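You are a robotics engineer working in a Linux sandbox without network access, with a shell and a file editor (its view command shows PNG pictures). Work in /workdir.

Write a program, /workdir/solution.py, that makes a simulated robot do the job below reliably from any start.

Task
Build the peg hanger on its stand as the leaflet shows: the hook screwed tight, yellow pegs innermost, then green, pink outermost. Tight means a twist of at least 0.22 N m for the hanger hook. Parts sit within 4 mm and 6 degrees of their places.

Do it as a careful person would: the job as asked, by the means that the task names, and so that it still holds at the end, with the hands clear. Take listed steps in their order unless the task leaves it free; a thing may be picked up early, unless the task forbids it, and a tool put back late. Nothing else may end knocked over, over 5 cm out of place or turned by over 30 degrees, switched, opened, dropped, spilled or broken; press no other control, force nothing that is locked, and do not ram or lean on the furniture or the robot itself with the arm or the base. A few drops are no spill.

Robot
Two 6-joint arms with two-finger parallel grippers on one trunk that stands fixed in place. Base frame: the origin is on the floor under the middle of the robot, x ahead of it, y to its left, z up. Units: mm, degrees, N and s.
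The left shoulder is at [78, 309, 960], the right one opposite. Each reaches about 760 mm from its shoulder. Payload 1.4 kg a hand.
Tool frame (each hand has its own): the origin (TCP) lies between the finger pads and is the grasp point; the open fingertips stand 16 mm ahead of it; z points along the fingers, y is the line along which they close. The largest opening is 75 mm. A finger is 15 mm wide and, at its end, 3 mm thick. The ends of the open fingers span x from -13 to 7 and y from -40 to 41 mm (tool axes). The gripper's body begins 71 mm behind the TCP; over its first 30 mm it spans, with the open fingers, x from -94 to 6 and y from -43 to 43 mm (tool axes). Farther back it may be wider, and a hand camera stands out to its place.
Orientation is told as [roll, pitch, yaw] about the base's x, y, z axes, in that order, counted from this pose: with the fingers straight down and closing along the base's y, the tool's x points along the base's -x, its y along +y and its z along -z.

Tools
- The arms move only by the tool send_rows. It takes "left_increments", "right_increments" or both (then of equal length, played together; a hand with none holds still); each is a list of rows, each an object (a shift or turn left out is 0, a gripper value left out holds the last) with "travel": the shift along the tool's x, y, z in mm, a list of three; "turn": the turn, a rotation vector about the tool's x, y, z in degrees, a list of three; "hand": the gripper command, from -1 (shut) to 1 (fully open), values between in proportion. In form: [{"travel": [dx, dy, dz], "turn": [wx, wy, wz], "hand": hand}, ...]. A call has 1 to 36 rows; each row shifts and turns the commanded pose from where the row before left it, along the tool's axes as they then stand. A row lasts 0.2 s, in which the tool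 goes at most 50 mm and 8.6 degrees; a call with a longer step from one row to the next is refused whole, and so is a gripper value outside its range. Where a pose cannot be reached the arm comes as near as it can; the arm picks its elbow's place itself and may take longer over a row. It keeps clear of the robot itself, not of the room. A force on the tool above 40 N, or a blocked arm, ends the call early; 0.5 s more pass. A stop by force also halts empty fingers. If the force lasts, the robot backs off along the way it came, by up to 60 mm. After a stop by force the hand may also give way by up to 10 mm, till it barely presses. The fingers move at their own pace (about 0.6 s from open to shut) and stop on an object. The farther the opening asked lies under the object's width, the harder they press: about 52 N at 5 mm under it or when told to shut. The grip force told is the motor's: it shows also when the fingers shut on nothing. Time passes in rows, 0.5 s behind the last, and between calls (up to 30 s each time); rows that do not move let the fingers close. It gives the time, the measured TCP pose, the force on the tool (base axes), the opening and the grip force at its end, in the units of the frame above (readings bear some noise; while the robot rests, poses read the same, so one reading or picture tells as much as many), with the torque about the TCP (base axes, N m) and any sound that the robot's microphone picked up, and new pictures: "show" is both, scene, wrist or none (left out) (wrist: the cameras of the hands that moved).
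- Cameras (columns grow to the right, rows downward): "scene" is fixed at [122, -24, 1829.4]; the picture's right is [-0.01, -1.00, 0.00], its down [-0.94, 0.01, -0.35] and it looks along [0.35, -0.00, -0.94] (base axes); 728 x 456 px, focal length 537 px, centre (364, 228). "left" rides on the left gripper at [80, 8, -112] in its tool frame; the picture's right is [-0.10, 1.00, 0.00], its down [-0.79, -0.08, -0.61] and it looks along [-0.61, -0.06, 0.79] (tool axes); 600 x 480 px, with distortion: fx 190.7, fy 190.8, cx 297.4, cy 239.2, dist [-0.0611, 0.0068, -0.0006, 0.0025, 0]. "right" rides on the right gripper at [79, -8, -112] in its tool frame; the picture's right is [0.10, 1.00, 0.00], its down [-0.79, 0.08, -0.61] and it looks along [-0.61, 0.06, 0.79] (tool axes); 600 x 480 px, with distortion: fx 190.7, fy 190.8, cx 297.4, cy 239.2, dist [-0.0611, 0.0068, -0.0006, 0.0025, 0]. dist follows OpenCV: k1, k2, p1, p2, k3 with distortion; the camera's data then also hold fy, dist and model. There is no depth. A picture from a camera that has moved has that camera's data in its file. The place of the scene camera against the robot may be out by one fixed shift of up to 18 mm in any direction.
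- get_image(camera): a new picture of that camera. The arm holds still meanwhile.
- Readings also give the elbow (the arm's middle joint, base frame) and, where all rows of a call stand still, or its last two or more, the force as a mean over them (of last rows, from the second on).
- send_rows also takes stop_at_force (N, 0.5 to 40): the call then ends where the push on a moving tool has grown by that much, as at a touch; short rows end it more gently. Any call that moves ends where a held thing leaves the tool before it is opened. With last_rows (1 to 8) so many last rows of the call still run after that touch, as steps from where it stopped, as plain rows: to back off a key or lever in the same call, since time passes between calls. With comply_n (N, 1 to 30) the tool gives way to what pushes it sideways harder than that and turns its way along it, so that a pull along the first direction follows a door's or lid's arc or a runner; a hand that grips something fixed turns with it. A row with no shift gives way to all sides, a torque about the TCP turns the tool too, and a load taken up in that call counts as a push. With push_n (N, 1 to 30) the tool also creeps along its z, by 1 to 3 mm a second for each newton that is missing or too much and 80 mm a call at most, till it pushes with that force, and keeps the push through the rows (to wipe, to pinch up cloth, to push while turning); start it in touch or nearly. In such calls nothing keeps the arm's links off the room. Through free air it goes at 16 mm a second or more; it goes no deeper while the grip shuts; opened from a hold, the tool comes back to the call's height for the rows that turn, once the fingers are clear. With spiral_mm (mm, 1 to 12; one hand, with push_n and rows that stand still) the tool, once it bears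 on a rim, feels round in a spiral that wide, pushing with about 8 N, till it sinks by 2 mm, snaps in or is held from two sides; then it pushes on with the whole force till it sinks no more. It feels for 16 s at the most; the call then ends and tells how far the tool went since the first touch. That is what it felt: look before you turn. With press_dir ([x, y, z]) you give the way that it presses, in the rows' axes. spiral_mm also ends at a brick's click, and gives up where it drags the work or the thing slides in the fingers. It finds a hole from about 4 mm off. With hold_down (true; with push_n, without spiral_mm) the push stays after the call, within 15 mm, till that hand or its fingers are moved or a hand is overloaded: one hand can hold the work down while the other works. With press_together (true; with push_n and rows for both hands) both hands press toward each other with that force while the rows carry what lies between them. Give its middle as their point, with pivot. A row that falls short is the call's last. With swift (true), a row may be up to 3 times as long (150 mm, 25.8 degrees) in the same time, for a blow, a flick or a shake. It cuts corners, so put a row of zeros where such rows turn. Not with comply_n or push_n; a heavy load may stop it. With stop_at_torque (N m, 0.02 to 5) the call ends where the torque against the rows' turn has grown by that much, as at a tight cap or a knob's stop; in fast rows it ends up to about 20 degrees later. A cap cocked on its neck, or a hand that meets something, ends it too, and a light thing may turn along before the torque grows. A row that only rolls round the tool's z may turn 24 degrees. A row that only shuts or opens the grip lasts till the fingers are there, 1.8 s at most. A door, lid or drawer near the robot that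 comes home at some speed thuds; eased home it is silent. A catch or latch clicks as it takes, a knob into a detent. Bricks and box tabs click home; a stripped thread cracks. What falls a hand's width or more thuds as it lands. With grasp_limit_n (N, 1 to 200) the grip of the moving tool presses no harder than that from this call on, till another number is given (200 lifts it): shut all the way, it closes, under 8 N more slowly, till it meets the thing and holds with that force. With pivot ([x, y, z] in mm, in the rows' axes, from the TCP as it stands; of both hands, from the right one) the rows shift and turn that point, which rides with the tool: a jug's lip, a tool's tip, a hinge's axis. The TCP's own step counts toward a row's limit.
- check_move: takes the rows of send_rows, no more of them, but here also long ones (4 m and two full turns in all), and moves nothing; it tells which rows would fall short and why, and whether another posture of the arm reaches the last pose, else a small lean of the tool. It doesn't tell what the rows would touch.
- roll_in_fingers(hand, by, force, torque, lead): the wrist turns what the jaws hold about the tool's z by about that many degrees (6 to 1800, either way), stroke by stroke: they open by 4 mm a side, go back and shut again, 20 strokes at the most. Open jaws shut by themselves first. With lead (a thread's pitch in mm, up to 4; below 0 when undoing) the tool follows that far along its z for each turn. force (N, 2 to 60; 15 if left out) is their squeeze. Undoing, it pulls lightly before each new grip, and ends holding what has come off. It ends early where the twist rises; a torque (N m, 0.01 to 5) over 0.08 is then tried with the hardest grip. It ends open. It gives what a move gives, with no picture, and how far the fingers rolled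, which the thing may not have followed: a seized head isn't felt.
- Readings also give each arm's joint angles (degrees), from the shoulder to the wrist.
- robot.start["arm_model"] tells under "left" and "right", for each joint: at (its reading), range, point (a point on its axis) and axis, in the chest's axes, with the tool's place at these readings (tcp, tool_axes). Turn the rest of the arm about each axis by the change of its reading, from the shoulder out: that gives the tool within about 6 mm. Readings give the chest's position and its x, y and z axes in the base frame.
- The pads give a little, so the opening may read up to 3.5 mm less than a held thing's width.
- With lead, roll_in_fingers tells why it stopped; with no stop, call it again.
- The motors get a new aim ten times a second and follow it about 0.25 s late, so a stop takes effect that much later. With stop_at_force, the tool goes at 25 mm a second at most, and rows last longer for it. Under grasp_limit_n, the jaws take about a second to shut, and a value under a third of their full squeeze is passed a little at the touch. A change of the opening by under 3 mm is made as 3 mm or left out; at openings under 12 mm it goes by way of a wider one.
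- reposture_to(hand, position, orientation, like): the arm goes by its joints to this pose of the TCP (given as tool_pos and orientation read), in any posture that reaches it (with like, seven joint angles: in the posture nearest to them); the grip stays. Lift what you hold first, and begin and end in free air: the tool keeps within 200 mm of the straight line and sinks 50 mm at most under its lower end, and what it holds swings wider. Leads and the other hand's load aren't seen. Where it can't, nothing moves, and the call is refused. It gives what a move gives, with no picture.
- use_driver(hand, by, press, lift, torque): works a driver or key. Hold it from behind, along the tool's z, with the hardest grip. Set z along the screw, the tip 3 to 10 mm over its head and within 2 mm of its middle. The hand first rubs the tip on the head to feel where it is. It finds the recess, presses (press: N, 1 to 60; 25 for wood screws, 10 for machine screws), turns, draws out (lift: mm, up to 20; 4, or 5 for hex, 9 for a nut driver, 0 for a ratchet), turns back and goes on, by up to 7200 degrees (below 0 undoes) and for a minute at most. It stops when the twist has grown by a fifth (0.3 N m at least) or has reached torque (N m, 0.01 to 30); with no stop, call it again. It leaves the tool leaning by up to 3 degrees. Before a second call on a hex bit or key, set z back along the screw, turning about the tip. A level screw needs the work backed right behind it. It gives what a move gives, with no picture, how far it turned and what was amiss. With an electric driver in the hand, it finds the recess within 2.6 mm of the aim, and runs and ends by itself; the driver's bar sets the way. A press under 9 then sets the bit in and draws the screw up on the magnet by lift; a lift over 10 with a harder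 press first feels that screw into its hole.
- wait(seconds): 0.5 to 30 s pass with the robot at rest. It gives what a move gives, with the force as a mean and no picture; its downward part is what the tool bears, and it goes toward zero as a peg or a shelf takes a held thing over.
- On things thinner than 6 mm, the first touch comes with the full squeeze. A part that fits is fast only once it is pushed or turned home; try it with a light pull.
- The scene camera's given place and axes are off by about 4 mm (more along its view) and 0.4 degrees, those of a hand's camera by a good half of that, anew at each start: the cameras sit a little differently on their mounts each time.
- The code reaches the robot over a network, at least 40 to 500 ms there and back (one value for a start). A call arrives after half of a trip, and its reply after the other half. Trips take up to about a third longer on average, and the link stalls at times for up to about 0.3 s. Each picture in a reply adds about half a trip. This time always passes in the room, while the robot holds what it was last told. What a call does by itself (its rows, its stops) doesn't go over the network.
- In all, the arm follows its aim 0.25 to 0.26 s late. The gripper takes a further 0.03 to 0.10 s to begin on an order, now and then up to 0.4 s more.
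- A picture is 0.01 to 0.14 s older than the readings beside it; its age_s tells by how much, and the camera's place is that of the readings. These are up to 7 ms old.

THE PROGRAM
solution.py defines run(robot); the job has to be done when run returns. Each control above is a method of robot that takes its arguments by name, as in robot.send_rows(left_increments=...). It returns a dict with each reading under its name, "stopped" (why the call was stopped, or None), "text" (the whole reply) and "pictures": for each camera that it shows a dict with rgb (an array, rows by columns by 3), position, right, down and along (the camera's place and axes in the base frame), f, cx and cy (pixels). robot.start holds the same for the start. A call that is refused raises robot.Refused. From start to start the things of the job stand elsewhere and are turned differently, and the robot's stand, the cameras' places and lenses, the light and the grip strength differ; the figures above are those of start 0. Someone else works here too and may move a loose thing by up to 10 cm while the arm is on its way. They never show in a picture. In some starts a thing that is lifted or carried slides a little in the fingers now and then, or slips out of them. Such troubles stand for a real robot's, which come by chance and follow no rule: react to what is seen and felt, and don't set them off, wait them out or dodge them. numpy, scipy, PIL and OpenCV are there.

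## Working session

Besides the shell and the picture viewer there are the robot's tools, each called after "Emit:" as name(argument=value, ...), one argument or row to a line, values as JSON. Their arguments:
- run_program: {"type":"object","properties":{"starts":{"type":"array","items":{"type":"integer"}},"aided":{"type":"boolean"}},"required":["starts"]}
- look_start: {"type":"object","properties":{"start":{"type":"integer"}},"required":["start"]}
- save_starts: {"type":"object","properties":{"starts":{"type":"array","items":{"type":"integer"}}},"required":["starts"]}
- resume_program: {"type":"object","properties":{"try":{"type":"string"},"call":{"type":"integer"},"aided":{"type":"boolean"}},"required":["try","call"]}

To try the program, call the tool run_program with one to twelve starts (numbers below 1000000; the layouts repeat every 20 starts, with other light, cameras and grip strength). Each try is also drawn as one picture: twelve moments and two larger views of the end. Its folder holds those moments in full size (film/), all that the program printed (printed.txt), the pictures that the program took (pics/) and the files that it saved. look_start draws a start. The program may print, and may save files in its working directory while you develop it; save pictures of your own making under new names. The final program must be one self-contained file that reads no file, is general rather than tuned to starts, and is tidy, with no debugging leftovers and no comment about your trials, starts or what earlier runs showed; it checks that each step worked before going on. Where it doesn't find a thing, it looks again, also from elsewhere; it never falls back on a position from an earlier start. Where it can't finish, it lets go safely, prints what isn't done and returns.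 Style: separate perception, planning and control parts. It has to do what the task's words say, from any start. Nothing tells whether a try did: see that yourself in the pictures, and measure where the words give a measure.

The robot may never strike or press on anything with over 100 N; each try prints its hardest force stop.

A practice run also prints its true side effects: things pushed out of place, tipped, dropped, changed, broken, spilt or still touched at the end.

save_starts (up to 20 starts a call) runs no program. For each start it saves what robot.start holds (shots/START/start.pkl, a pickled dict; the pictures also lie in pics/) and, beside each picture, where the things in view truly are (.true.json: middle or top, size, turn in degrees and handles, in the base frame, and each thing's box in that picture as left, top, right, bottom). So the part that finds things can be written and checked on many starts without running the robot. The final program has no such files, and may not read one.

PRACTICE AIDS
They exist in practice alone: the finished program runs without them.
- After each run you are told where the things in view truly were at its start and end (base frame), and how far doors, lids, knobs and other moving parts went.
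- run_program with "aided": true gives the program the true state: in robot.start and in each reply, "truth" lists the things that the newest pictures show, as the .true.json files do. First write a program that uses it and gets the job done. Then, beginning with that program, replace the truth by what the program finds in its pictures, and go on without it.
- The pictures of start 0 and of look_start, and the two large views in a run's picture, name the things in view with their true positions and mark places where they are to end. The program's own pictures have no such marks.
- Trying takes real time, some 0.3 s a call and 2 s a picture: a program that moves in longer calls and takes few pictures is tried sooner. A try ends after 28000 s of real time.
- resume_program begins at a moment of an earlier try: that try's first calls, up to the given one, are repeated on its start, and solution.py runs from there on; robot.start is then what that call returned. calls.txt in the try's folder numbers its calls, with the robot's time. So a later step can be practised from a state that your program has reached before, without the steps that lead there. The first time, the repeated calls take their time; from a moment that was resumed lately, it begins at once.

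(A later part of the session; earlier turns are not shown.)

```bash
cd /workdir; cat src/g_job.py
```

```text
# ======================================================================================
# The job
# ======================================================================================

PARKED = np.array([-55.0, 5, 95, 80, 90, 0])
QUARTERS, ALL_ROUND = range(0, 360, 90), range(0, 360, 15)
# Where a hand goes to look, told for the left one: x, y, z, heading and tilt.
FIRST_LOOKOUTS = ((370, 250, 960, 0, 35), (450, 330, 930, -50, 30), (400, 110, 910, -15, 40))
MORE_LOOKOUTS = ((560, 300, 930, -10, 40), (520, 170, 1000, -20, 15), (430, 30, 1000, -45, 10), (430, 420, 930, 25, 30))
# The same, from the foot of the stand.
HANGER_LOOKOUTS = ((-110, 40, 200, -10, 35), (-10, 130, 200, -65, 35))
# The torque read includes the joints' friction, so the hook is pulled well past the 0.22 N m that make it tight.
SNUG, TIGHT, AMPLY_TIGHT = 0.2, 0.35, 0.48


def peg_seat(base, x, y, z):
    return Seat(base, [at(x, y, z + PEG_HEAD, yaw) for yaw in ALL_ROUND], PEG_LENGTH - PEG_HEAD, -PEG_LENGTH * Z)


@dataclass
class Step:
    """One step of the job: how to tell that it is done, how to work on it, and how many goes it may take."""
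    name: str
    done: callable
    work: callable
    goes: int


class Job:
    def __init__(self, robot):
        self.robot, self.world = robot, World(robot.start)
        self.planner = Planner(self.world)
        self.hands = {side: Hand(robot, self.world, side) for side in self.world.limbs}
        new = self.world.new
        self.leaflet, self.rack, self.stand = new(LEAFLET, "white"), new(RACK, "wood"), new(STAND, "wood", loose=False)
        self.hub, self.hook, self.rails = new(HUB, "white"), new(HOOK, "white"), new(RAILS, "wood")
        self.arms = [new(ARM, "blue") for _ in range(4)]
        self.pegs = [new(PEG, colour) for colour in PEG_COLOURS for _ in range(4)]
        self.holes = [peg_seat(self.rack, x, y, RACK_TOP) for x, y in RACK_HOLES]
        self.tenon = Seat(self.stand, [at(z=POST_TOP, yaw=yaw) for yaw in QUARTERS], TENON_TOP - POST_TOP, np.zeros(3))
        self.sockets = [Seat(self.hub, [at(yaw=yaw) @ at(SOCKET - TONGUE, 0, HUB_TOP + ARM_THICK)],
                             -TONGUE_END - ARM_THICK, np.array([TONGUE, 0, TONGUE_END])) for yaw in QUARTERS]
        self.stud = Seat(self.hub, [at(z=STUD_TOP - 1.5, yaw=yaw) for yaw in ALL_ROUND], 1.5, np.zeros(3), screw=70)
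        self.rings = {colour: [peg_seat(arm, x, 0, 0) for arm in self.arms] for colour, x in zip(PEG_COLOURS, RINGS)}
        self.surveyed = self.inspected = self.tight = False
        self.screwed, self.latest = 0.0, None

    # ---- The leaflet's steps

    def steps(self):
        def mounting(name, things, seats, spare=()):
            locked = not spare and self.screwed > 150
            return Step(name, lambda: locked or all(map(self.world.filled, seats)), lambda: self.mount(things, seats, spare),
                        10 + 5 * len(seats))

        yield Step("find the parts", lambda: self.surveyed, self.survey, 4)
        yield mounting("put the hub on the stand", [self.hub], [self.tenon])
        yield mounting("put the arms into the hub", self.arms, self.sockets)
        yield Step("check the arms", lambda: self.inspected or self.hook.holder or self.screwed, self.inspect, 8)
        yield mounting("put the hook on the hub", [self.hook], [self.stud])
        yield Step("screw the hook tight", lambda: self.tight, self.tighten, 10)
        for colour in PEG_COLOURS:
            pegs = [peg for peg in self.pegs if peg.colour == colour]
            yield mounting(f"hang the {colour} pegs", pegs, self.rings[colour], self.holes)
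        yield Step("check the hanger", lambda: self.inspected, self.inspect, 8)

    def open_steps(self):
        return [step for step in self.steps() if not step.done()]

    def build(self):
        """Works on the first open step, and after a setback gets clear and goes on, until all is done or one will not go."""
        goes = collections.Counter()
        for step in iter(lambda: next(iter(self.open_steps()), None), None):
            goes[step.name] += 1
            if goes[step.name] > step.goes:
                break
            DUMP(f"{step.name.replace(' ', '_')}_{goes[step.name]}")
            self.attempt(step.work)
        for _ in range(4):
            if self.attempt(self.finish):
                break
        for step in self.open_steps():
            print("Not done:", step.name)

    def attempt(self, work):
        try:
            self.recover()
            work()
            return True
        except (Setback, self.robot.Refused) as setback:
            print("Setback:", setback)
            LOG("SETBACK", setback)
            return False

    def finish(self):
        for hand in self.hands.values():
            self.park(hand)

    def next_seat(self, seats, things):
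        """The seat to fill next: opposite a filled one, to keep the hanger level, or else the farthest."""
        world = self.world
        supply = np.mean([world.pose(thing)[:3, 3] for thing in things if thing.place is not None], axis=0)

        def urgency(seat):
            spot = apply(world.pose(seat.base), seat.poses[0][:3, 3])
            opposite = seats[(seats.index(seat) + 2) % len(seats)]
            return world.occupant(seat) is not None, world.filled(opposite), spot[0] + 0.3 * norm(spot - supply)

        return max((seat for seat in seats if not world.filled(seat)), key=urgency)

    def mount(self, things, seats, spare):
        """Carries one of the things to the next seat or, where no single grasp will do, a stage nearer to it."""
        world = self.world
        carry, held = None, next((thing for thing in self.things_held()), None)
        if not held:
            self.find(things)
            if all(map(world.filled, seats)):
                return
        seat = self.next_seat(seats, things)
        if not held and world.occupant(seat) and not self.inspected:
            return self.inspect()
        if not held:
            free = [world.occupant(seat)] if world.occupant(seat) else [thing for thing in things if thing.seat not in seats]
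            carry = self.plan(free, seat, spare)
            self.pick(carry)
            held = carry.thing
        if not carry or not self.still_possible(carry):
            carry = self.plan([held], seat, spare, Grasp(inverse(world.grip(held)), held.holder.opening + 1, 1.3))
        self.place(carry)

    def things_held(self):
        return [thing for thing in self.world.things if thing.holder]

    def plan(self, things, seat, stopovers, grip=None):
        carry = self.planner.plan(things, seat, [other for other in stopovers if not self.world.occupant(other)], grip)
        if carry is None:
            raise Setback(f"no way to bring the {things[0]} to its place")
        LOG("PLAN", carry.thing, carry.limb.side, carry.score, carry.grasp.width, self.world.pose(carry.thing)[:3, 3], carry.goal.pose[:3, 3], carry.goal.seat is seat, (carry.goal.pose @ carry.grasp.tool)[:3, 2])
        return carry

    def still_possible(self, carry):
        """Whether the thing sits in the fingers about as planned."""
        grip = self.world.grip(carry.thing)
        slip = between(carry.grasp.tool, inverse(grip))
        LOG("grip", slip)
        return norm(slip[:3]) < 4 and norm(slip[3:]) < 5 and np.isfinite(
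            ease(carry.limb, (carry.goal.pose @ inverse(grip))[None], carry.goal.depth)[0])

    def recover(self):
        """Lets go of nothing that is held, but gets both hands into free air."""
        for hand in self.hands.values():
            held = self.world.held_by(hand.limb)
            if held and hand.limb.opening < 3:
                held = self.world.forget(held)
            if hand.refuge is not None:
                if not held:
                    hand.fingers(min(FULL_OPENING, max(hand.limb.opening + 10, 30)))
                hand.withdraw()

    # ---- The hook

    def tighten(self):
        """Screws the hook down by quarter turns, with a new grip for each."""
        world, hand = self.world, self.hands["left"]
        for stroke in range(32):
            hook = world.pose(self.hook)
            upright = at(*hook[:3, 3], yaw_of(hook))
            grasp = max((grasp for grasp in GRASPS[HOOK] if grasp.plain),
                        key=lambda grasp: free_turn(hand.limb, upright @ grasp.tool, hook[:3, 3]))
            tool = upright @ grasp.tool
            refuge = shifted(tool, 1.4 * way_in(tool))
            if not stroke:
                self.go(hand, refuge, FULL_OPENING)
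                self.look_at_hanger(hand, self.hook)
            hand.refuge = hand.limb.joints_for(refuge)
            hand.glide(tool, 12 if stroke else 8, calming=7)
            hand.correct()
            for attempt in range(3):
                self.look_at_hanger(hand, self.hook)
                tool = pose(upright[:3, :3], world.pose(self.hook)[:3, 3]) @ grasp.tool
                LOG("hook", self.screwed, (inverse(world.pose(self.hub)) @ world.pose(self.hook))[:3, 3], between(hand.tool(), tool), yaw_of(world.pose(self.hub)))
                if norm(between(hand.tool(), tool)[:3]) < 2.2 + 0.5 * attempt:
                    break
                hand.settle(tool, 1.5, 2, tries=2)
            self.shut(hand, self.hook, grasp)
            self.stroke(hand, grasp)
            hand.relax()
            hand.fingers(FULL_OPENING)
            if self.tight:
                return self.retire(hand, self.hook)
        raise Setback("the hook does not come tight")

    def stroke(self, hand, grasp):
        """Turns the hook as far as the arm can swing, or until it is tight."""
        world, before = self.world, hand.tool()
        centre = world.pose(self.hook)[:3, 3]
        height = apply(inverse(world.pose(self.hub)), centre)[2]
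        try:
            hand.turn(centre, -np.clip(free_turn(hand.limb, before, centre) - 12, 2, 95), 2.5, SNUG)
        except Resistance:
            self.tight = self.pull_tight(hand, centre)
        finally:
            angle = -between(before, hand.tool())[5]
            self.screwed += angle
            hub = world.locate(self.hub)
            local = at(z=max(HOOK_HOME, height - THREAD_PITCH * angle / 360),
                       yaw=yaw_of(inverse(hub[0]) @ hand.tool() @ inverse(grasp.tool)))
            world.put(self.hook, hub[0] @ local, (0.5, 0.5, 0.7, 0.7, 0.7, 3), hub)
            self.hook.seat = self.stud
            LOG("stroke", angle, hand.reply[hand.side + "_torque"], hand.reply[hand.side + "_ft_force"])

    def pull_tight(self, hand, centre):
        """Turns on by small steps while the torque rises; False if it does not, or the arm can go no farther."""
        torques = []
        while len(torques) < 14 and free_turn(hand.limb, hand.tool(), centre) > 3:
            hand.turn(centre, -2, 0)
            torques.append(hand.reply[hand.side + "_torque"][2])
            LOG("pull", torques[-1], hand.limb.opening)
            if min(torques[-2:]) > TIGHT and (torques[-1] > AMPLY_TIGHT or sum(np.greater(torques, TIGHT)) > 4):
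                return True
        return False

    # ---- Looking

    def search(self, view, fallen=False):
        """Hunts a picture for all things whose place is unknown."""
        world = self.world
        for thing in (self.leaflet, self.rack, self.stand):
            world.discover(view, [thing], thing.part.rests)
        for things, seats, rest in (([self.hub], [self.tenon], at()), (self.arms, self.sockets, ON_RAILS), ([self.hook], [self.stud], at())):
            for seat in seats if self.surveyed else ():
                world.expect(view, things, seat)
            world.discover(view, things, [rest])
            if fallen:
                world.discover(view, things, things[0].part.rests)
        world.read_holes(view, self.holes + (sum(self.rings.values(), []) if self.tight else []), self.pegs)
        for colour in PEG_COLOURS if fallen else ():
            world.discover(view, [peg for peg in self.pegs if peg.colour == colour], PEG.rests)

    def overview(self):
        for hand in self.hands.values():
            self.park(hand)
        return self.world.view("scene", self.robot.get_image(camera="scene")["pictures"]["scene"])

    def visits(self, lookouts, origin=(0, 0, 0)):
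        """Brings each hand in turn to each of these places."""
        for side, sign in (("right", -1), ("left", 1)):
            hand = self.hands[side]
            for x, y, z, heading, tilt in lookouts:
                self.go(hand, lookout(hand.limb, np.add(origin, (x, sign * y, z)), sign * heading, tilt), FULL_OPENING)
                yield hand

    def tour(self, lookouts):
        """Hand pictures from these places, in which all that is known is measured."""
        world = self.world
        for hand in self.visits(lookouts):
            view = hand.view()
            for thing in sorted(world.known(), key=lambda thing: (thing is not self.stand, thing.part is PEG)):
                if norm(world.pose(thing)[:3, 3] - view.told[:3, 3]) < 480 or thing is self.stand:
                    world.measure(view, thing)
            yield view
            SHOW(view, world.known())

    def survey(self):
        world = self.world
        for hand in self.hands.values():
            hand.anchor()
            hand.sweep([PARKED])
        self.search(self.overview())
        for view in self.tour(FIRST_LOOKOUTS):
            self.search(view)
        self.find([self.stand, self.rack, self.hub, self.hook, *self.arms, *self.pegs])
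        self.study_stand(self.hands["left"])
        middle = np.mean([world.pose(arm)[:3, 3] for arm in self.arms], axis=0)
        world.put(self.rails, at(*middle[:2], TABLE, yaw_of(world.pose(self.arms[0]))), RESTING, world.locate(self.arms[0]))
        self.surveyed = True

    def study_stand(self, hand):
        for index, heading in enumerate((-20, -55)):
            self.go(hand, lookout(hand.limb, self.world.pose(self.stand)[:3, 3] + (TENON_TOP + 35) * Z, heading, 35), FULL_OPENING)
            view = hand.view()
            if not self.world.measure(view, self.stand):
                raise Setback("the stand is not where it seemed")
            if not index:
                self.world.square_up(view, self.stand)
            SHOW(view, [self.stand])
            LOG("STAND", self.world.pose(self.stand)[:3, 3], yaw_of(self.world.pose(self.stand)))

    def inspect(self):
        """Looks at the hanger from all sides; a part that no picture shows in its place counts as lost."""
        world, parts = self.world, self.hanger()
        looks = [self.look_at_hanger(hand, *parts) for hand in self.visits(HANGER_LOOKOUTS, world.pose(self.stand)[:3, 3])]
        for part in parts:
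            verdicts = [seen[part] for seen in looks]
            LOG("INSPECT", part, verdicts)
            if part.part is PEG or not self.screwed:
                if False in verdicts and True not in verdicts:
                    self.lose(part, "is no longer in its place")
                if world.stack(part) == [part]:
                    world.judge(part)
        self.inspected = True

    def find(self, things):
        """Looks for those things whose place is unknown, from above and then with each hand."""
        if all(thing.place is not None for thing in things):
            return
        LOG("FIND", [str(thing) for thing in things if thing.place is None])
        for view in itertools.chain([self.overview()], self.tour(MORE_LOOKOUTS), self.tour(FIRST_LOOKOUTS)):
            self.search(view, fallen=True)
            SHOW(view, self.world.known())
            if all(thing.place is not None for thing in things):
                return
        raise Setback(f"the {next(thing for thing in things if thing.place is None)} is nowhere to be seen")

    def look(self, hand, *things, passing=()):
        """Takes a hand's picture and measures the stand, these things and the held one, and some others in passing."""
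        self.latest, held = hand.view(), self.world.held_by(hand.limb)
        sought = (self.stand, *things, held)
        things = dict.fromkeys(thing for thing in (*sought, *passing) if thing and thing.place is not None)
        seen = {thing: self.world.measure(self.latest, thing, thing in sought) for thing in things}
        SHOW(self.latest, things)
        return seen

    def look_at_hanger(self, hand, *things):
        """The same for the hanger, which sits loosely on the stand and may have rocked, as may its arms."""
        frame = [thing for thing in self.hanger() if thing.part in (HUB, ARM)]
        for thing in frame:
            if thing is self.hub:
                self.world.jostle(thing, (0.1, 0.1, 0.1, 0.7, 0.7, 1))
            else:
                self.world.jostle(thing, (0.05, 0.05, 0.05, 0.1, 0.1, 0.4), TONGUE * X)
        return self.look(hand, *things, passing=frame[::-1])

    def look_at_seat(self, hand, seat, thing=None):
        if seat and seat not in self.holes:
            return self.look_at_hanger(hand, seat.base, thing)
        return self.look(hand, seat and seat.base, thing, passing=self.nearby(thing) if thing else ())

    def lose(self, thing, why):
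        """Forgets where a thing was, hunts the latest picture for it, and breaks off the step."""
        self.world.forget(thing)
        self.search(self.latest)
        raise Setback(f"the {thing} {why}")

    def nearby(self, thing, count=2):
        place = self.world.pose(thing)[:3, 3]
        others = [other for other in self.world.known(thing, self.leaflet, self.rails) if not other.holder]
        return sorted(others, key=lambda other: norm(self.world.pose(other)[:3, 3] - place))[:count]

    def hanger(self):
        """The parts that are on the stand, the hub first."""
        return self.world.stack(self.stand)[1:]

    # ---- Moving

    def go(self, hand, tool, opening=None):
        for other in self.hands.values():
            if other is not hand:
                self.park(other)
        self.travel(hand, hand.limb.joints_for(tool), opening)

    def travel(self, hand, joints, opening=None):
        waypoints = self.planner.route(hand.limb, joints, opening)
        if waypoints is None:
            raise Setback("no clear way")
        hand.sweep(waypoints, opening)

    def park(self, hand):
        if np.abs(hand.target - PARKED).max() > 3:
            self.travel(hand, PARKED)

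    @staticmethod
    def standoff(tool, thing):
        """Where an empty hand waits before it takes the thing at this pose, and after it lets go."""
        return shifted(tool, way_in(tool) * (1 if thing.part in (PEG, ARM) else 1.4))

    def retire(self, hand, thing):
        hand.refuge = hand.limb.joints_for(self.standoff(hand.tool(), thing))
        hand.withdraw()

    def shut(self, hand, thing, grasp):
        hand.fingers(0)
        LOG("shut", hand.limb.opening, grasp.width)
        if not -4 < hand.limb.opening - grasp.width < 2.5:
            raise Setback(f"the fingers missed the {thing}")

    def pick(self, carry):
        world, hand, thing, grasp = self.world, self.hands[carry.limb.side], carry.thing, carry.grasp
        planned, seat = world.pose(thing) @ grasp.tool, thing.seat
        away = way_out(seat.depth if seat else 0, planned)
        self.go(hand, self.standoff(planned, thing), grasp.opening)
        hand.refuge = hand.target
        for attempt in range(4):
            seen = self.look_at_seat(hand, seat, thing)[thing]
            if not seen and not attempt:
                self.lose(thing, "is not where it was")
            goal = world.pose(thing) @ grasp.tool
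            moved, miss = between(planned, goal), between(hand.tool(), goal)
            LOG("pick", miss, moved)
            if seen is False or norm(moved[:3]) > 8 or norm(moved[3:]) > 8:
                raise Setback(f"the {thing} has moved")
            if norm(miss[:2]) < 1.8 + 0.3 * attempt and abs(miss[2]) < 1.3 + 0.3 * attempt:
                break
            hand.settle(goal, 1.8, 1.5)
        self.shut(hand, thing, grasp)
        place, jacobian = world.locate(thing)
        tool = hand.tool()
        centred = shifted(place, tool[:3, 1] * (tool[:3, 1] @ (tool[:3, 3] - (place @ grasp.tool)[:3, 3])))
        world.put(thing, centred, spread(1.2, 2), (place, jacobian), hand.limb)
        hand.refuge = hand.limb.joints_for(shifted(tool, place[:3, 3] - centred[:3, 3] + away))
        if seat and thing.part is PEG:
            self.draw(hand, thing, place)
        hand.withdraw()
        self.check_grip(hand, thing)

    def draw(self, hand, peg, home):
        """Eases a peg's handles up into its hole; off the middle, they catch under the rim."""
        def lacking(rise):
            return apply(home, (rise - PEG_HANDLES) * Z) - apply(self.world.pose(peg), -PEG_HANDLES * Z)

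        for attempt in range(6):
            hand.glide(shifted(hand.tool(), lacking(12)), 3, calming=4)
            LOG("draw", attempt, lacking(12))
            hand.glide(shifted(hand.tool(), lacking(28)), 0.7, calming=3, wobble=1.2 + 0.6 * attempt)
            LOG("draw", attempt, lacking(28), hand.reply[hand.side + "_ft_force"])
            if lacking(23)[2] < 0:
                return
        raise Setback(f"the {peg} does not come out")

    def check_grip(self, hand, thing, seat=None):
        seen = self.look_at_seat(hand, seat)[thing]
        if hand.limb.opening < 3 or seen is False:
            raise Setback(f"the {thing} is not in the fingers as it should be")

    def place(self, carry):
        world, hand, thing, seat = self.world, self.hands[carry.limb.side], carry.thing, carry.goal.seat
        if seat:
            local = min(seat.poses, key=lambda local: norm(between(world.pose(seat.base) @ local, carry.goal.pose)))
            self.insert(hand, thing, seat, local)
        else:
            self.set_down(hand, thing, carry.goal.pose)
        place, jacobian = world.locate(thing)
        world.put(thing, place, spread(1.2, 2), (place, jacobian))
        thing.seat, self.inspected = seat, False
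        if seat is self.stud:
            self.screwed = 0.0
            self.stroke(hand, carry.grasp)
        hand.relax()
        hand.fingers(carry.grasp.opening)
        if thing in self.hanger():
            world.jostle(self.hub, (0.3, 0.3, 0.2, 1.5, 1.5, 1))
        self.retire(hand, thing)
        if self.look_at_seat(hand, seat, thing)[thing] is False:
            self.lose(thing, "did not stay where it was put")
        LOG("PLACED", thing, between(carry.goal.pose, world.pose(thing)))
        if seat:
            world.judge(thing)

    def set_down(self, hand, thing, goal):
        tool = goal @ inverse(self.world.grip(thing))
        self.go(hand, shifted(tool, 0.7 * way_out(0, tool)))
        hand.refuge = hand.target
        self.check_grip(hand, thing)
        hand.glide(shifted(goal, -2 * Z) @ inverse(self.world.grip(thing)), 4, 1)

    def insert(self, hand, thing, seat, local):
        """Lines a held thing up over its seat by sight, and works it in with a light touch."""
        world, peg = self.world, thing.part is PEG

        def home():
            return world.pose(seat.base) @ local

        def tool_for(place, rise, aside=np.zeros(3), yaw=0):
            return shifted(place @ at(*seat.tip, yaw) @ at(*-seat.tip), rise * place[:3, 2] + aside) @ inverse(world.grip(thing))

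        def tip_miss():
            return apply(inverse(home()) @ world.pose(thing), seat.tip) - seat.tip

        def hover(slack):
            for attempt in range(4):
                hand.settle(tool_for(home(), seat.depth + 8), slack, 3.5, apply(home(), seat.tip + (seat.depth + 8) * Z), 2)
                self.check_grip(hand, thing, seat)
                LOG("hover", tip_miss(), between(home(), world.pose(thing))[3:])
                if norm(tip_miss()[:2]) < slack + 0.3 * attempt:
                    break
            return home()

        def sink(aim, rise, stride, patience):
            """Goes down until the tip is no higher than this; where it is held up, tries a little aside.

            A ring gives way to a peg, so a peg keeps to its first aim.
            """
            for stall in range(patience):
                aside, yaw = next(probes) if stall or rise else (np.zeros(3), 0)
                before = np.inf
                while tip_miss()[2] < before - 2:
                    before = tip_miss()[2]
                    tool = tool_for(aim if peg else home(), max(rise, before - stride), aside, yaw)
                    hand.glide(tool, stride / 6, (not peg) + stall / 2, 5)
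                    self.look_at_seat(hand, seat)
                    LOG("sink", stall, tip_miss(), between(home(), world.pose(thing))[3:], between(aim, home()))
                    if tip_miss()[2] < rise + (4 if peg else 2.5):
                        return True
            return False

        probes = ((rot(137 * n * Z) @ X * 0.6 * np.sqrt(n), (0, 0, 2, -2)[n % 4] * (1 + n // 4)) for n in itertools.count())
        self.go(hand, tool_for(home(), seat.depth + 18))
        hand.refuge = hand.target
        self.check_grip(hand, thing, seat)
        for _ in range(5):
            aim = hover({PEG: 2.2, HOOK: 1}.get(thing.part, 1.5))
            if sink(aim, max(seat.depth - (9 if peg else 6), 0), 20 if peg else 16, 2):
                probes = ((rot(137 * n * Z) @ X * 0.6 * np.sqrt(n), 0) for n in itertools.count())
                if sink(aim, 0, 14 + seat.depth / 3.5, 6):
                    return
                break
        raise Setback(f"the {thing} does not go in")


def run(robot):
    Job(robot).build()


def SHOW(*arguments):
    pass


def DUMP(*arguments):
    pass
```

```bash
cd /workdir; cat dev/lib.py dev/hooks.py dev/full.py dev/ed.py dev/st.py dev/vw.py dev/fq.py; ls dev runs | head -120
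```

```text
"""loads the source pieces into one namespace"""
import glob,sys,pickle,time
for _f in sorted(glob.glob('/workdir/src/[a-z]_*.py')):
    exec(compile(open(_f).read(),_f,'exec'),globals())
np.set_printoptions(suppress=True,linewidth=200,precision=2)
def overlay(view,items,sc=2,crop=None,screens=()):
    im=cv2.resize(view.image.astype(np.uint8),None,fx=sc,fy=sc,interpolation=cv2.INTER_CUBIC)
    for it in items:
        part,M=it[:2];col=it[2] if len(it)>2 else (255,0,0)
        pts=Matcher(view,part,'blue',[s for s in screens if not(s[0] is part.body and np.allclose(s[1],M,atol=12))]).features(M).points
        for p in view.project(apply(M,pts)):cv2.circle(im,tuple(np.round(((p+.5)*sc-.5)*16).astype(int)),11,col,-1,cv2.LINE_AA,4)
    if view.camera!='scene':im=im[::-1,::-1]
    if crop:im=im[crop[1]*sc:crop[3]*sc,crop[0]*sc:crop[2]*sc]
    return np.ascontiguousarray(im)
def tile(ims,cols,out):
    from PIL import Image
    h=max(i.shape[0] for i in ims);w=max(i.shape[1] for i in ims);W=np.zeros((h*((len(ims)+cols-1)//cols),w*cols,3),np.uint8)
    for i,m in enumerate(ims):W[i//cols*h:i//cols*h+m.shape[0],i%cols*w:i%cols*w+m.shape[1]]=m
    Image.fromarray(W).save(out)
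def yawof(M):return np.degrees(np.arctan2(M[1,0],M[0,0]))
PARTS={p.name:p for p in(STAND,HUB,ARM,HOOK,PEG,RACK,RAILS,LEAFLET)}
def loadview(f):
    d=pickle.load(open(f,'rb'));P=d['pose']
    if 'jpg' in d:d['rgb']=cv2.imdecode(d['jpg'],1)
    v=View(d['camera'],dict(rgb=d['rgb'],f=d['focal'][0],fy=d['focal'][1],cx=d['middle'][0]+.5,cy=d['middle'][1]+.5,dist=d['dist'],right=P[:3,0],down=P[:3,1],along=P[:3,2],position=P[:3,3]))
    return v,d
def screens_of(d,skip):
    s=[(PARTS[n].body,M,-.15) for i,(n,c,M,h,u) in enumerate(d['things']) if i!=skip]
    for k,(t,o) in d['tools'].items():s+=[(b,m,1.5 if k==d['camera'] else 6) for b,m in hand_at(t,o)[:3 if k==d['camera'] else 4]]
    return s
def matcher_of(v,d,i):
    name,col=d['things'][i][:2]
    return Matcher(v,PARTS[name],col,screens_of(d,i),[(PARTS[n].body,M,2) for k,(n,c,M,h,u) in enumerate(d['things']) if k!=i and c==col])
"""development logging"""
import lib,time,pickle,traceback
from lib import *
T0=time.time();F=open('log.txt','w');J=None;N=[0];buf=[];CALLS=[0,0.]
def log(*a):
    if buf:print('   see',' | '.join(buf),file=F);buf.clear()
    if a:print(f'[{CALLS[1]:.0f}]',*[f'{x:.2f}' if isinstance(x,(float,np.floating)) else x for x in a],file=F,flush=True)
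def trace(view,thing,fit,place,expected):
    if fit:d=between(place,fit.pose);s=d+fit.pull;buf.append(f'{thing.part.name} {fit.quality:.2f}/{fit.seen:.1f} {norm(d[:3]):.1f} X{s@np.linalg.solve(expected+fit.covariance,s):.0f}')
    else:buf.append(thing.part.name+' -')
def show(view,things):
    W=J.world;N[0]+=1;buf.insert(0,f'#{N[0]}');log()
    things=[t for t in things if t.place is not None];view.pose=W.camera(view)[0]
    pickle.dump(dict(camera=view.camera,jpg=cv2.imencode('.png',view.image.astype(np.uint8))[1],pose=view.pose,told=view.told,focal=view.focal,middle=view.middle,dist=view.distortion,things=[(t.part.name,t.colour,W.pose(t),bool(t.holder),t in things) for t in W.known()],tools={k:(l.tool()[0],l.opening) for k,l in W.limbs.items()}),open(f'v{N[0]:03d}.pkl','wb'))
KNOWN=("time","left_","right_","chest","left joints allow","right joints allow")
def note(hand,reply):
    CALLS[1]=reply['time']
    extra=[l for l in reply['text'].splitlines() if not l.startswith(KNOWN)]
    if extra and not all(l.startswith(('Done','Moved','done')) for l in extra):
        if extra!=note.last:log('TEXT',hand.side,extra)
        note.last=extra
note.last=None
def seats():return [J.tenon,J.stud]+J.holes+J.sockets+sum(J.rings.values(),[])
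def dump(name):
    W=J.world;S=seats();name=f'd{J.robot.calls:04d}_{name}'
    pickle.dump(dict(flags={k:getattr(J,k) for k in('surveyed','inspected','tight','screwed')},mean=W.belief.mean,cov=W.belief.covariance,things=[(t.place,t.holder and t.holder.side,t.seat and S.index(t.seat),t.home) for t in W.things],hands={k:(h.aim,h.target,h.misses,h.limb.joints,h.limb.opening,h.refuge) for k,h in J.hands.items()}),open(name+'.pkl','wb'));log('DUMP',name,'call',J.robot.calls,'real',round(time.time()-T0),'cpu',round(time.process_time()))
lib.LOG=log;lib.TRACE=trace;lib.SHOW=show;lib.NOTE=note;lib.DUMP=dump
class Counted:
    def __init__(s,robot,start):s.robot,s.start,s.calls,s.Refused=robot,start,0,robot.Refused
    def __getattr__(s,k):
        s.calls+=1;return getattr(s.robot,k)
def job(robot):
    global J
    pickle.dump(dict(robot.start),open('start.pkl','wb'))
    J=Job(Counted(robot,robot.start));return J
def restore(robot,path,start):
    global J
    J=Job(Counted(robot,pickle.load(open(start,'rb'))));W=J.world;d=pickle.load(open(path,'rb'));S=seats()
    W.belief.mean,W.belief.covariance=d['mean'],d['cov']
    for t,(p,h,s,*o) in zip(W.things,d['things']):t.place,t.holder,t.seat,t.home=p,h and W.limbs[h],None if s is None else S[s],(o or [True])[0]
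    J.__dict__.update(d.get('flags',{}))
    for k,h in J.hands.items():h.aim,h.target,h.misses,h.limb.joints,h.limb.opening,h.refuge=d['hands'][k];h.reply=robot.start
    return J
import sys;sys.path.insert(0,'/workdir/dev')
import hooks
from hooks import *
def run(robot):
    J=job(robot)
    try:J.build()
    except Exception:log(traceback.format_exc());print(traceback.format_exc())
    log('END')
def sub(f,a,b):
    f='/workdir/src/'+[x for x in __import__('os').listdir('/workdir/src') if x.startswith(f)][0]
    s=open(f).read();assert s.count(a)==1,(f,a,s.count(a));open(f,'w').write(s.replace(a,b))
def between_(f,a,b,new):
    f='/workdir/src/'+[x for x in __import__('os').listdir('/workdir/src') if x.startswith(f)][0]
    s=open(f).read();assert s.count(a)==1,(f,a,s.count(a));i=s.index(a);j=s.index(b,i+1) if b else len(s);open(f,'w').write(s[:i]+new+s[j:])
"""usage: st.py run [dump glob]  -> J restored"""
import sys,os,glob;sys.path.insert(0,'/workdir/dev')
os.chdir('/tmp')
import hooks
from hooks import *
class R:
    Refused=Exception
def load(run,pat='d*'):
    D=f'/workdir/runs/{run}';f=sorted(glob.glob(f'{D}/{pat}.pkl'))[-1];print(f)
    R.start=pickle.load(open(D+'/start.pkl','rb'))
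    return restore(R,f,D+'/start.pkl')
"""usage: vw.py cols scale crop dir n n n...  (n: overlay, nr: raw), crop in 1x upright pixels"""
import sys;sys.path.insert(0,'/workdir/dev')
from lib import *
cols,sc=int(sys.argv[1]),float(sys.argv[2]);c=[int(x) for x in sys.argv[3].split(',')];ims=[];D=sys.argv[4]
for n in sys.argv[5:]:
    if '.' in n:im=cv2.imread(f'{D}/{n}')[...,::-1];im=cv2.resize(im,None,fx=sc,fy=sc,interpolation=cv2.INTER_CUBIC)
    else:
        v,d=loadview(f"{D}/v{int(n.rstrip('r')):03d}.pkl");im=cv2.resize(d['rgb'],None,fx=sc,fy=sc,interpolation=cv2.INTER_CUBIC)
        for i,(name,col,M,h,u) in enumerate(d['things']):
            if u and n[-1]!='r':
                for p in v.project(apply(M,Matcher(v,PARTS[name],col,screens_of(d,i)).features(M).points)):cv2.circle(im,tuple(np.round(((p+.5)*sc-.5)*16).astype(int)),10,(255,0,0),-1,cv2.LINE_AA,4)
        if v.camera!='scene':im=im[::-1,::-1]
    im=np.ascontiguousarray(im[int(c[1]*sc):int(c[3]*sc),int(c[0]*sc):int(c[2]*sc)]);cv2.putText(im,n,(3,14),0,.5,(255,0,0),1);ims.append(im)
tile(ims,cols,'/workdir/v/a.png')
"""usage: fq.py scale crop run:n[:index]...  shows which edge points agree (green) after a wide fit"""
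import sys;sys.path.insert(0,'/workdir/dev')
from lib import *
sc=float(sys.argv[1]);c=[int(x) for x in sys.argv[2].split(',')];ims=[]
for a in sys.argv[3:]:
    D,n,*k=a.split(':');v,d=loadview(f'runs/{D}/v{int(n):03d}.pkl')
    idx=[i for i,t in enumerate(d['things']) if (t[3] if not k else t[4] and t[0]==k[0])]
    i=min(idx,key=lambda i:norm(d['things'][i][2][:3,3]-d['tools'][d['camera']][0][:3,3]));name,col,M,h,u=d['things'][i]
    m=matcher_of(v,d,i)
    f=max([m.fit(M,np.diag(s**2)) for s in (spread(.7,.7),spread(2,4),spread(3.5,8))],key=lambda f:f.quality if f else 0);P=f.pose
    F=m.features(P);pts,nor,w,core=F.points,F.normals,F.weights,F.core;px=v.project(apply(P,pts));off,found=v.seek_edges(px,nor,1.5)
    direction = np.round(np.arctan2(nor[:, 1], nor[:, 0]) * 8 / np.pi).astype(int) % 8
    on=v.edge_distance[(direction,*v.cells(apply(P,pts)))]<1.5
    im=cv2.resize(np.clip(255*(d['rgb']/255)**.7,0,255).astype(np.uint8),None,fx=sc,fy=sc,interpolation=cv2.INTER_CUBIC)
    for p,o,fo,of,ww in zip(px,on,found,off,w):
        cv2.circle(im,tuple(np.round(((p+.5)*sc-.5)*16).astype(int)),int(10+20*ww),(0,255,0) if o and fo and abs(of)<.9 else (255,255,0) if fo and abs(of)<.9 else (255,0,0),-1,cv2.LINE_AA,4)
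    print(a,round(f.quality,2),'mask',m.mask[v.cells(apply(P,core))].mean().round(2),between(M,P))
    ims.append(np.ascontiguousarray(im[::-1,::-1][int(c[1]*sc):int(c[3]*sc),int(c[0]*sc):int(c[2]*sc)]))
tile(ims,len(ims) if len(ims)<5 else (len(ims)+1)//2,'v/a.png')
dev:
__pycache__
ba.py
ba0.pkl
ba1.pkl
ba2.pkl
ba3.pkl
chk.py
col.py
ed.py
fq.py
full.py
h1.py
h2.py
h3.py
h4.py
h5.py
held.pkl
hooks.py
kin.py
lib.py
models.py
mont.py
p1.py
p2.py
q1.py
q2.pkl
q2.py
q3.py
reach.py
rob.py
s1.py
s2.py
s20_arms.pkl
s20_c4.pkl
s20_n7.pkl
s20_start.pkl
s20_tight.pkl
s20_turned.pkl
st.py
t1.py
t10.py
t11.py
t12.py
t13.py
t14.py
t15.py
t16.py
t2.py
t3.py
t4.py
t5.py
t6.py
t7.py
t8.py
t9.py
vis.py
vw.py
zoom.py

runs:
002_start9
003_start0
004_start0
005_start20
006_start20
007_start20
008_start20
009_start20
010_start21
010_start22
011_start21
012_start20
012_start24
012_start37
013_start20
013_start23
014_start20
014_start23
015_start23
016_start20
016_start25
016_start26
017_start20
017_start25
017_start26
018_start20
018_start23
018_start26
019_start20
020_start20
021_start20
022_start20
023_start20
024_start20
025_start40
025_start41
025_start42
025_start43
025_start44
025_start45
```

```bash
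cd /workdir; cat > dev/build.py <<'EOF'
"""concatenates src into a self-contained solution.py without the development hooks"""
import ast,glob,re,sys
HOOKS={'LOG','TRACE','SHOW','NOTE','DUMP'}
text=''.join(open(f).read() for f in sorted(glob.glob('/workdir/src/[a-z]_*.py')))
drop=set()
for node in ast.walk(ast.parse(text)):
    if isinstance(node,ast.FunctionDef) and node.name in HOOKS or isinstance(node,ast.Expr) and isinstance(node.value,ast.Call) and getattr(node.value.func,'id','') in HOOKS:
        drop|=set(range(node.lineno,node.end_lineno+1))
text='\n'.join(l for i,l in enumerate(text.split('\n'),1) if i not in drop)
text=re.sub(r'\n{4,}','\n\n\n',text).rstrip()+'\n'
tree=ast.parse(text)
names=[n.id for n in ast.walk(tree) if isinstance(n,ast.Name)]+[n.attr for n in ast.walk(tree) if isinstance(n,ast.Attribute)]
for n in ast.walk(tree):
    if isinstance(n,(ast.FunctionDef,ast.ClassDef)) and n.name not in names and not n.name.startswith('__') and n.name!='run':print('unused',n.name)
    if isinstance(n,ast.Name) and isinstance(n.ctx,ast.Store) and names.count(n.id)==1 and n.id!='_':print('unused',n.id,n.lineno)
out=sys.argv[1] if len(sys.argv)>1 else '/workdir/solution.py'
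open(out,'w').write(text);print(out,text.count('\n'),'lines; longest',max(map(len,text.split('\n'))))
EOF
python3 dev/build.py /tmp/sol.py; grep -v -e '   see' -e miss -e DUMP -e 'JUDGE.*peg' runs/025_start44/log.txt | head -90 | cut -c1-220
```

```text
/tmp/sol.py 2068 lines; longest 141
[61] STAND [542.69   1.28 739.75] 46.15
[65] STAND [542.47   1.6  739.76] 44.70
[65] PLAN white hub left -3.92 9.40 [694.6  193.88 740.  ] [542.72   1.49 825.26] True [ 0.68 -0.19 -0.71]
[71] pick [ 22.05   1.   -52.02  -0.09  -0.35   0.15] [ 0.69  0.73 -0.16 -0.02 -0.09  0.24]
[80] pick [ 2.7  -1.87  0.87 -0.15  0.01  0.08] [ 2.1   0.61 -0.22  0.01  0.    0.19]
[83] pick [ 2.4  -3.77  1.5  -0.35 -0.31 -0.1 ] [ 3.    0.58 -0.29  0.04  0.05  0.14]
[87] pick [-0.14 -3.27  1.16 -0.2   0.21 -0.34] [ 3.62  0.6  -0.33  0.05  0.11  0.11]
[92] shut 8.60 9.40
[95] grip [-3.01  2.82 -1.4   0.12 -0.26  0.68]
[95] PLAN white hub left -2.65 9.60 [678.54 194.55 779.2 ] [544.     2.36 825.37] True [ 0.68 -0.18 -0.71]
[108] hover [-0.23  2.45 17.28] [0.6  1.11 0.13]
[115] hover [-0.8   1.58 20.  ] [ 0.58  0.96 -0.15]
[119] sink 0 [-0.09  0.22  7.16] [ 0.19  0.77 -0.13] [ 0.04 -0.04  0.    0.02  0.04  0.02]
[122] sink 0 [-0.35  0.22 -0.23] [ 0.42  0.83 -0.03] [ 0.01 -0.01  0.    0.02  0.05  0.01]
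[130] PLACED white hub [-0.09 -0.32 -0.59  0.51  0.17  0.57]
[130] JUDGE white hub [-0.1  -0.46 -0.6 ] 0.48 True
[130] PLAN blue arm left -5.10 29.80 [417.36 334.16 776.19] [440.    40.   759.48] False [ 0.02  0.02 -1.  ]
[137] pick [ -4.3   -2.45 -40.15  -0.04  -0.     0.19] [-0.74 -0.25  0.04 -0.04 -0.03  0.06]
[142] pick [-1.3   1.36  1.79  0.28 -0.07  0.22] [-0.97 -0.21  0.03 -0.05 -0.    0.08]
[149] pick [ 0.62  0.72  1.75  0.32 -0.39  0.26] [-1.11 -0.16  0.03 -0.1  -0.01  0.09]
[151] shut 28.80 29.80
[154] grip [ 1.06  0.14 -1.66 -0.4  -0.54 -0.35]
[178] PLACED blue arm [ 3.48 -0.59  0.65  0.14  0.46  0.01]
[178] PLAN blue arm left -1.47 19.70 [443.48  39.41 760.13] [605.98 -59.74 861.72] True [ 0.45 -0.46 -0.77]
[187] pick [  9.97   5.69 -38.43  -0.3   -0.83  -0.05] [ 0.15 -0.3  -0.38 -0.08 -0.4  -0.03]
[192] pick [ 0.6  -0.6  -0.44 -0.35 -0.64  0.17] [ 0.1  -0.36 -0.11 -0.22 -0.55  0.  ]
[194] shut 19.20 19.70
[198] grip [-0.14 -0.28  0.1   0.6   0.13  0.35]
[212] hover [-0.38  1.78 27.04] [0.82 0.52 0.04]
[216] hover [-1.14  0.17 26.94] [0.37 0.9  0.04]
[220] sink 0 [-2.7  -0.15 11.12] [0.44 0.76 0.01] [ 0.12  0.17  0.07 -0.08  0.04  0.08]
[223] sink 0 [-1.6  -0.03  1.37] [-0.82 -0.23 -0.04] [ 0.62 -0.32 -1.25  0.79  0.5   0.2 ]
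[231] PLACED blue arm [ 0.83 -0.26 -5.96  5.13  4.17  0.18]
[231] JUDGE blue arm [-1.39  1.43  3.06] 2.68 True
[231] PLAN blue arm left -2.16 29.80 [542.26 253.03 776.01] [483.18  62.15 868.12] True [ 0.25 -0.26 -0.93]
[239] pick [  6.76   8.76 -37.31   0.01  -0.82   0.21] [-0.47  0.25 -0.02 -0.05  0.01 -0.02]
[247] pick [ 1.28  0.89  1.2   0.18 -0.49  0.08] [-0.55  0.35 -0.08 -0.02  0.05 -0.02]
[249] shut 28.80 29.80
[252] grip [ 1.33  0.11 -0.53 -0.04 -0.48 -0.33]
[267] hover [ 2.38 -0.   29.21] [ 0.06  0.18 -0.21]
[271] hover [ 1.77 -1.12 26.48] [0.06 0.38 0.06]
[277] hover [-0.35  0.91 26.68] [-0.1   0.32 -0.17]
[281] sink 0 [ 0.73  0.1  13.18] [-0.05  1.08 -0.01] [-0.56 -0.4  -0.4   0.35 -0.68  0.07]
[285] sink 0 [ 1.23 -0.1   1.17] [1.46 0.99 0.29] [-1.74  1.42 -5.21 -2.11 -2.61 -0.12]
[293] PLACED blue arm [-3.33  3.22 -6.32 -4.09 -4.18  0.08]
[293] JUDGE blue arm [-1.    0.83  2.37] 1.78 True
[293] PLAN blue arm left -5.09 29.80 [457.8  307.13 776.1 ] [360.   -40.   759.48] False [-0.   -0.14 -0.99]
[300] pick [ -0.15   1.25 -37.91   0.21  -0.29   0.29] [-0.08  0.05  0.01 -0.02 -0.    0.01]
[311] pick [-1.01 -0.75 -1.36  0.09 -0.31  0.1 ] [-0.11  0.1  -0.01 -0.03  0.04  0.02]
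[314] shut 28.80 29.80
[317] grip [-1.05  0.07  1.49 -0.38 -0.09  0.08]
[341] PLACED blue arm [ 0.46  1.56  0.46  0.41  0.08 -0.31]
[341] PLAN blue arm right -1.66 19.70 [360.46 -38.44 759.93] [605.68  64.9  860.84] True [ 0.45  0.45 -0.77]
[359] pick [ -1.37  12.29 -37.52  -0.03   0.15  -0.13] [-0.31  1.11  1.05 -0.02  0.24 -0.01]
[364] pick [-0.12  2.01  1.84  0.14 -0.08  0.08] [-0.05  1.15  1.25 -0.08  0.27  0.03]
[368] pick [-0.6   1.6   2.06  0.14 -0.14  0.02] [ 0.04  1.15  1.28 -0.1   0.36  0.04]
[371] pick [ 1.4   1.04  1.72  0.11 -0.58  0.02] [ 0.07  1.17  1.3  -0.09  0.28  0.04]
[373] shut 19.20 19.70
[377] grip [-0.66 -0.31 -2.    0.41  0.16  0.54]
[391] hover [-0.42 -0.47 28.33] [-0.53  0.35  0.02]
[395] sink 0 [-1.25  0.55  9.36] [-0.12  0.56  0.03] [-0.23  0.24 -0.46 -0.37  0.14  0.07]
[399] sink 0 [ 0.29  1.71 12.29] [-1.47  4.67  0.09] [ 0.42 -0.31 -1.07 -0.8   0.29 -0.52]
[403] sink 1 [ 4.07  1.28 16.08] [-1.91  1.72  0.99] [-0.17 -0.07 -0.73 -0.9  -0.08 -0.24]
[406] sink 2 [ 4.15  1.26 13.24] [-0.46  1.    0.44] [ 0.05 -0.29 -0.93 -0.93  0.05 -0.4 ]
[409] sink 2 [ 4.33  1.22 13.26] [ 0.73 -0.15  0.72] [-0.38 -0.47 -0.1  -0.91 -0.7  -0.51]
[412] sink 3 [ 4.24  1.2  13.06] [0.47 0.45 0.76] [-0.55 -0.93  0.81 -0.55 -1.18 -0.71]
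[415] sink 4 [ 3.9   0.88 10.13] [ 0.97 -0.63  0.35] [-0.2  -0.32 -0.68 -1.15 -0.46 -0.58]
[418] sink 4 [ 3.84  0.88 10.33] [ 0.83 -0.69  0.41] [-0.06 -0.48 -0.65 -1.16 -0.52 -0.76]
[421] sink 5 [4.53 1.16 9.6 ] [ 0.67 -0.57  0.59] [ 0.6  -1.38 -0.06 -0.9  -0.8  -1.5 ]
[421] SETBACK the blue arm does not go in
[425] PLAN blue arm right -6.29 19.90 [609.62  71.82 893.71] [ 560.   -520.    759.48] False [ 0.68 -0.02 -0.74]
[448] PLACED blue arm [ 0.84 -6.01 -0.57 -0.03  0.15 -0.56]
[448] PLAN blue arm right -1.69 19.70 [ 560.84 -526.01  758.9 ] [606.87  65.51 861.1 ] True [ 0.46  0.44 -0.77]
[452] pick [ 11.24   0.53 -39.06  -0.31  -0.11   0.15] [ 0.06  0.57 -0.23 -0.07 -0.08  0.04]
[457] pick [-0.6  -0.35  0.37 -0.13  0.23  0.07] [-0.41  0.56  0.39 -0.06  0.16  0.07]
[459] shut 19.20 19.70
[463] grip [ 1.08 -0.63 -0.58 -0.36 -0.59  0.28]
[480] hover [ 1.08  0.18 28.54] [-0.26 -0.07  0.01]
[484] sink 0 [-0.32  0.92 15.62] [-2.9   2.98 -0.41] [-0.07  0.05 -0.25 -0.17  0.03  0.05]
[488] sink 0 [ 1.29  1.04 11.15] [ 0.62  0.05 -0.11] [-0.37  0.28 -0.02 -0.22 -0.21  0.2 ]
[491] sink 0 [ 2.74  1.44 17.75] [-1.21  2.36  1.47] [-0.45  0.19  0.28 -0.29 -0.54  0.14]
[494] sink 1 [ 4.07  1.23 15.64] [ 1.69 -1.6   0.85] [ 0.31 -0.15 -0.5  -0.56 -0.18 -0.32]
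[497] sink 1 [ 4.14  1.18 13.87] [ 0.47 -0.02  0.64] [ 0.38 -0.03 -0.86 -0.61  0.06 -0.26]
[500] sink 2 [ 4.03  1.25 12.38] [0.09 0.38 0.63] [ 0.99 -0.94 -0.69 -0.55 -0.08 -0.99]
[503] sink 3 [ 3.93  0.93 11.72] [ 0.61 -0.6  -0.28] [ 0.65 -0.7  -0.6  -0.5  -0.15 -0.76]
[506] sink 4 [ 3.96  1.17 12.12] [ 0.5  -0.2   0.23] [ 0.91 -0.81 -0.9  -0.55  0.05 -0.9 ]
[509] sink 5 [ 3.73  1.08 11.76] [ 0.81 -0.64  0.28] [ 0.8  -0.84 -0.76 -0.54 -0.09 -0.9 ]
[509] SETBACK the blue arm does not go in
[513] PLAN blue arm right -6.89 19.90 [610.16  71.59 895.62] [ 560.   -520.    759.48] False [ 0.67 -0.01 -0.74]
[537] PLACED blue arm [ 1.99 -6.47 -0.84 -0.16  0.16  0.45]
```

```bash
cd /workdir; for s in 40 45; do echo == $s; grep -n -e SETBACK -e FIND runs/025_start$s/log.txt | cut -c1-200; done; grep -n -B12 -A6 'SETBACK.*[Ff]orce' runs/025_start40/log.txt | cut -c1-260; grep -n -i 'force' runs/025_start40/calls.txt | head
```

```text
== 40
476:[1179] SETBACK the yellow peg is not where it was
581:[1403] SETBACK the green peg is not where it was
583:[1407] FIND ['green peg']
658:[1564] SETBACK the green peg has moved
694:[1638] SETBACK the green peg is not where it was
701:[1644] SETBACK the green peg is not where it was
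711:[1658] SETBACK the green peg has moved
718:[1670] SETBACK the green peg is not where it was
725:[1678] SETBACK the green peg is not where it was
798:[1821] SETBACK stopped in row 9 (left hand): the force on the tool passed its limit at 40 N (the readings are from after the stop); the commanded pose is now the measured one
== 45
107:[180] SETBACK the blue arm is not where it was
510:[1300] SETBACK the yellow peg is not where it was
574:[1446] SETBACK the green peg is not where it was
581:[1453] SETBACK the green peg is not where it was
742:[1785] SETBACK stopped in row 9 (left hand): the force on the tool passed its limit at 40 N (the readings are from after the stop); the commanded pose is now the measured one
786-   see #206 | stand 0.85/0.6 0.7 X2 | arm 0.86/0.6 0.3 X0 | peg 0.78/0.7 0.4 X1 | arm 0.88/0.7 0.3 X1 | arm - | arm 0.71/0.4 0.3 X0 | hub 0.73/0.3 0.1 X0
787-[1790] sink 0 [0.13 0.01 3.25] [-0.26 -0.05 -0.2 ] [ 0.07 -0.23 -0.31  0.28  0.01  0.01]
788-   see #207 | stand 0.87/0.5 1.2 X1 | arm 0.84/0.7 0.8 X1 | peg 0.76/0.8 3.1 X5 | arm 0.91/0.7 0.8 X1 | arm 0.82/0.3 0.3 X1 | arm 0.67/0.4 0.4 X1 | hub 0.81/0.3 0.3 X1
789-[1797] PLACED green peg [-1.21 -1.26  0.98  0.17 -0.77 -0.18]
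790-[1797] JUDGE green peg [-1.8  -0.25  1.92] 0.72 True
791-[1797] DUMP d0662_hang_the_pink_pegs_1 call 662 real 964 cpu 88
792-[1797] PLAN pink peg left -3.21 22.20 [ 454.11 -278.46  843.16] [639.04  99.6  875.45] True [ 0.43 -0.8  -0.41]
793-[1805]   miss right [-0.06 -0.23 -2.77 -0.27 -0.31  0.3 ] [-0.  0. -0.] [-55.   5.  95.  80.  90.   0.]
794-[1818]   miss left [ 2.4  -1.27 -0.7  -0.17 -0.52  0.81] [ 0.08 -0.12  0.71] [ 57.1   54.44  70.56 -10.78  97.51   7.27]
795-   see #208 | rack 0.80/0.8 0.8 X0 | peg 0.77/0.8 0.3 X2 | peg 0.73/0.3 0.8 X7 | peg 0.90/0.2 0.6 X9
796-[1818] pick [ 16.08 -18.04 -33.56  -0.15  -0.53   1.07] [-0.02 -0.04 -0.01  0.03  0.01  0.21]
797-[1821] TEXT left ['stops so far: 1, the hardest at 40 N', 'stopped in row 9 (left hand): the force on the tool passed its limit at 40 N (the readings are from after the stop); the commanded pose is now the measured one']
798:[1821] SETBACK stopped in row 9 (left hand): the force on the tool passed its limit at 40 N (the readings are from after the stop); the commanded pose is now the measured one
799-[1821] DUMP d0667_hang_the_pink_pegs_2 call 667 real 972 cpu 89
800-[1822] TEXT left ['stops so far: 1, the hardest at 40 N']
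801-[1825] PLAN pink peg left -3.21 22.20 [ 454.12 -278.47  843.14] [639.05  99.62 875.44] True [ 0.43 -0.8  -0.41]
802-[1828]   miss left [ 1.13 -1.16  6.1  -0.71 -0.41  0.14] [ 1.17 -0.69  0.32] [ 57.18  54.47  70.46 -10.65  97.78   7.4 ]
803-   see #209 | rack 0.81/0.8 1.5 X1 | peg 0.75/0.8 0.1 X2 | peg 0.79/0.4 0.6 X5 | peg 0.86/0.3 0.5 X18
804-[1828] pick [ 16.91 -16.64 -26.56  -0.81  -0.53   0.39] [-0.05  0.01 -0.04 -0.04 -0.06  0.03]
```

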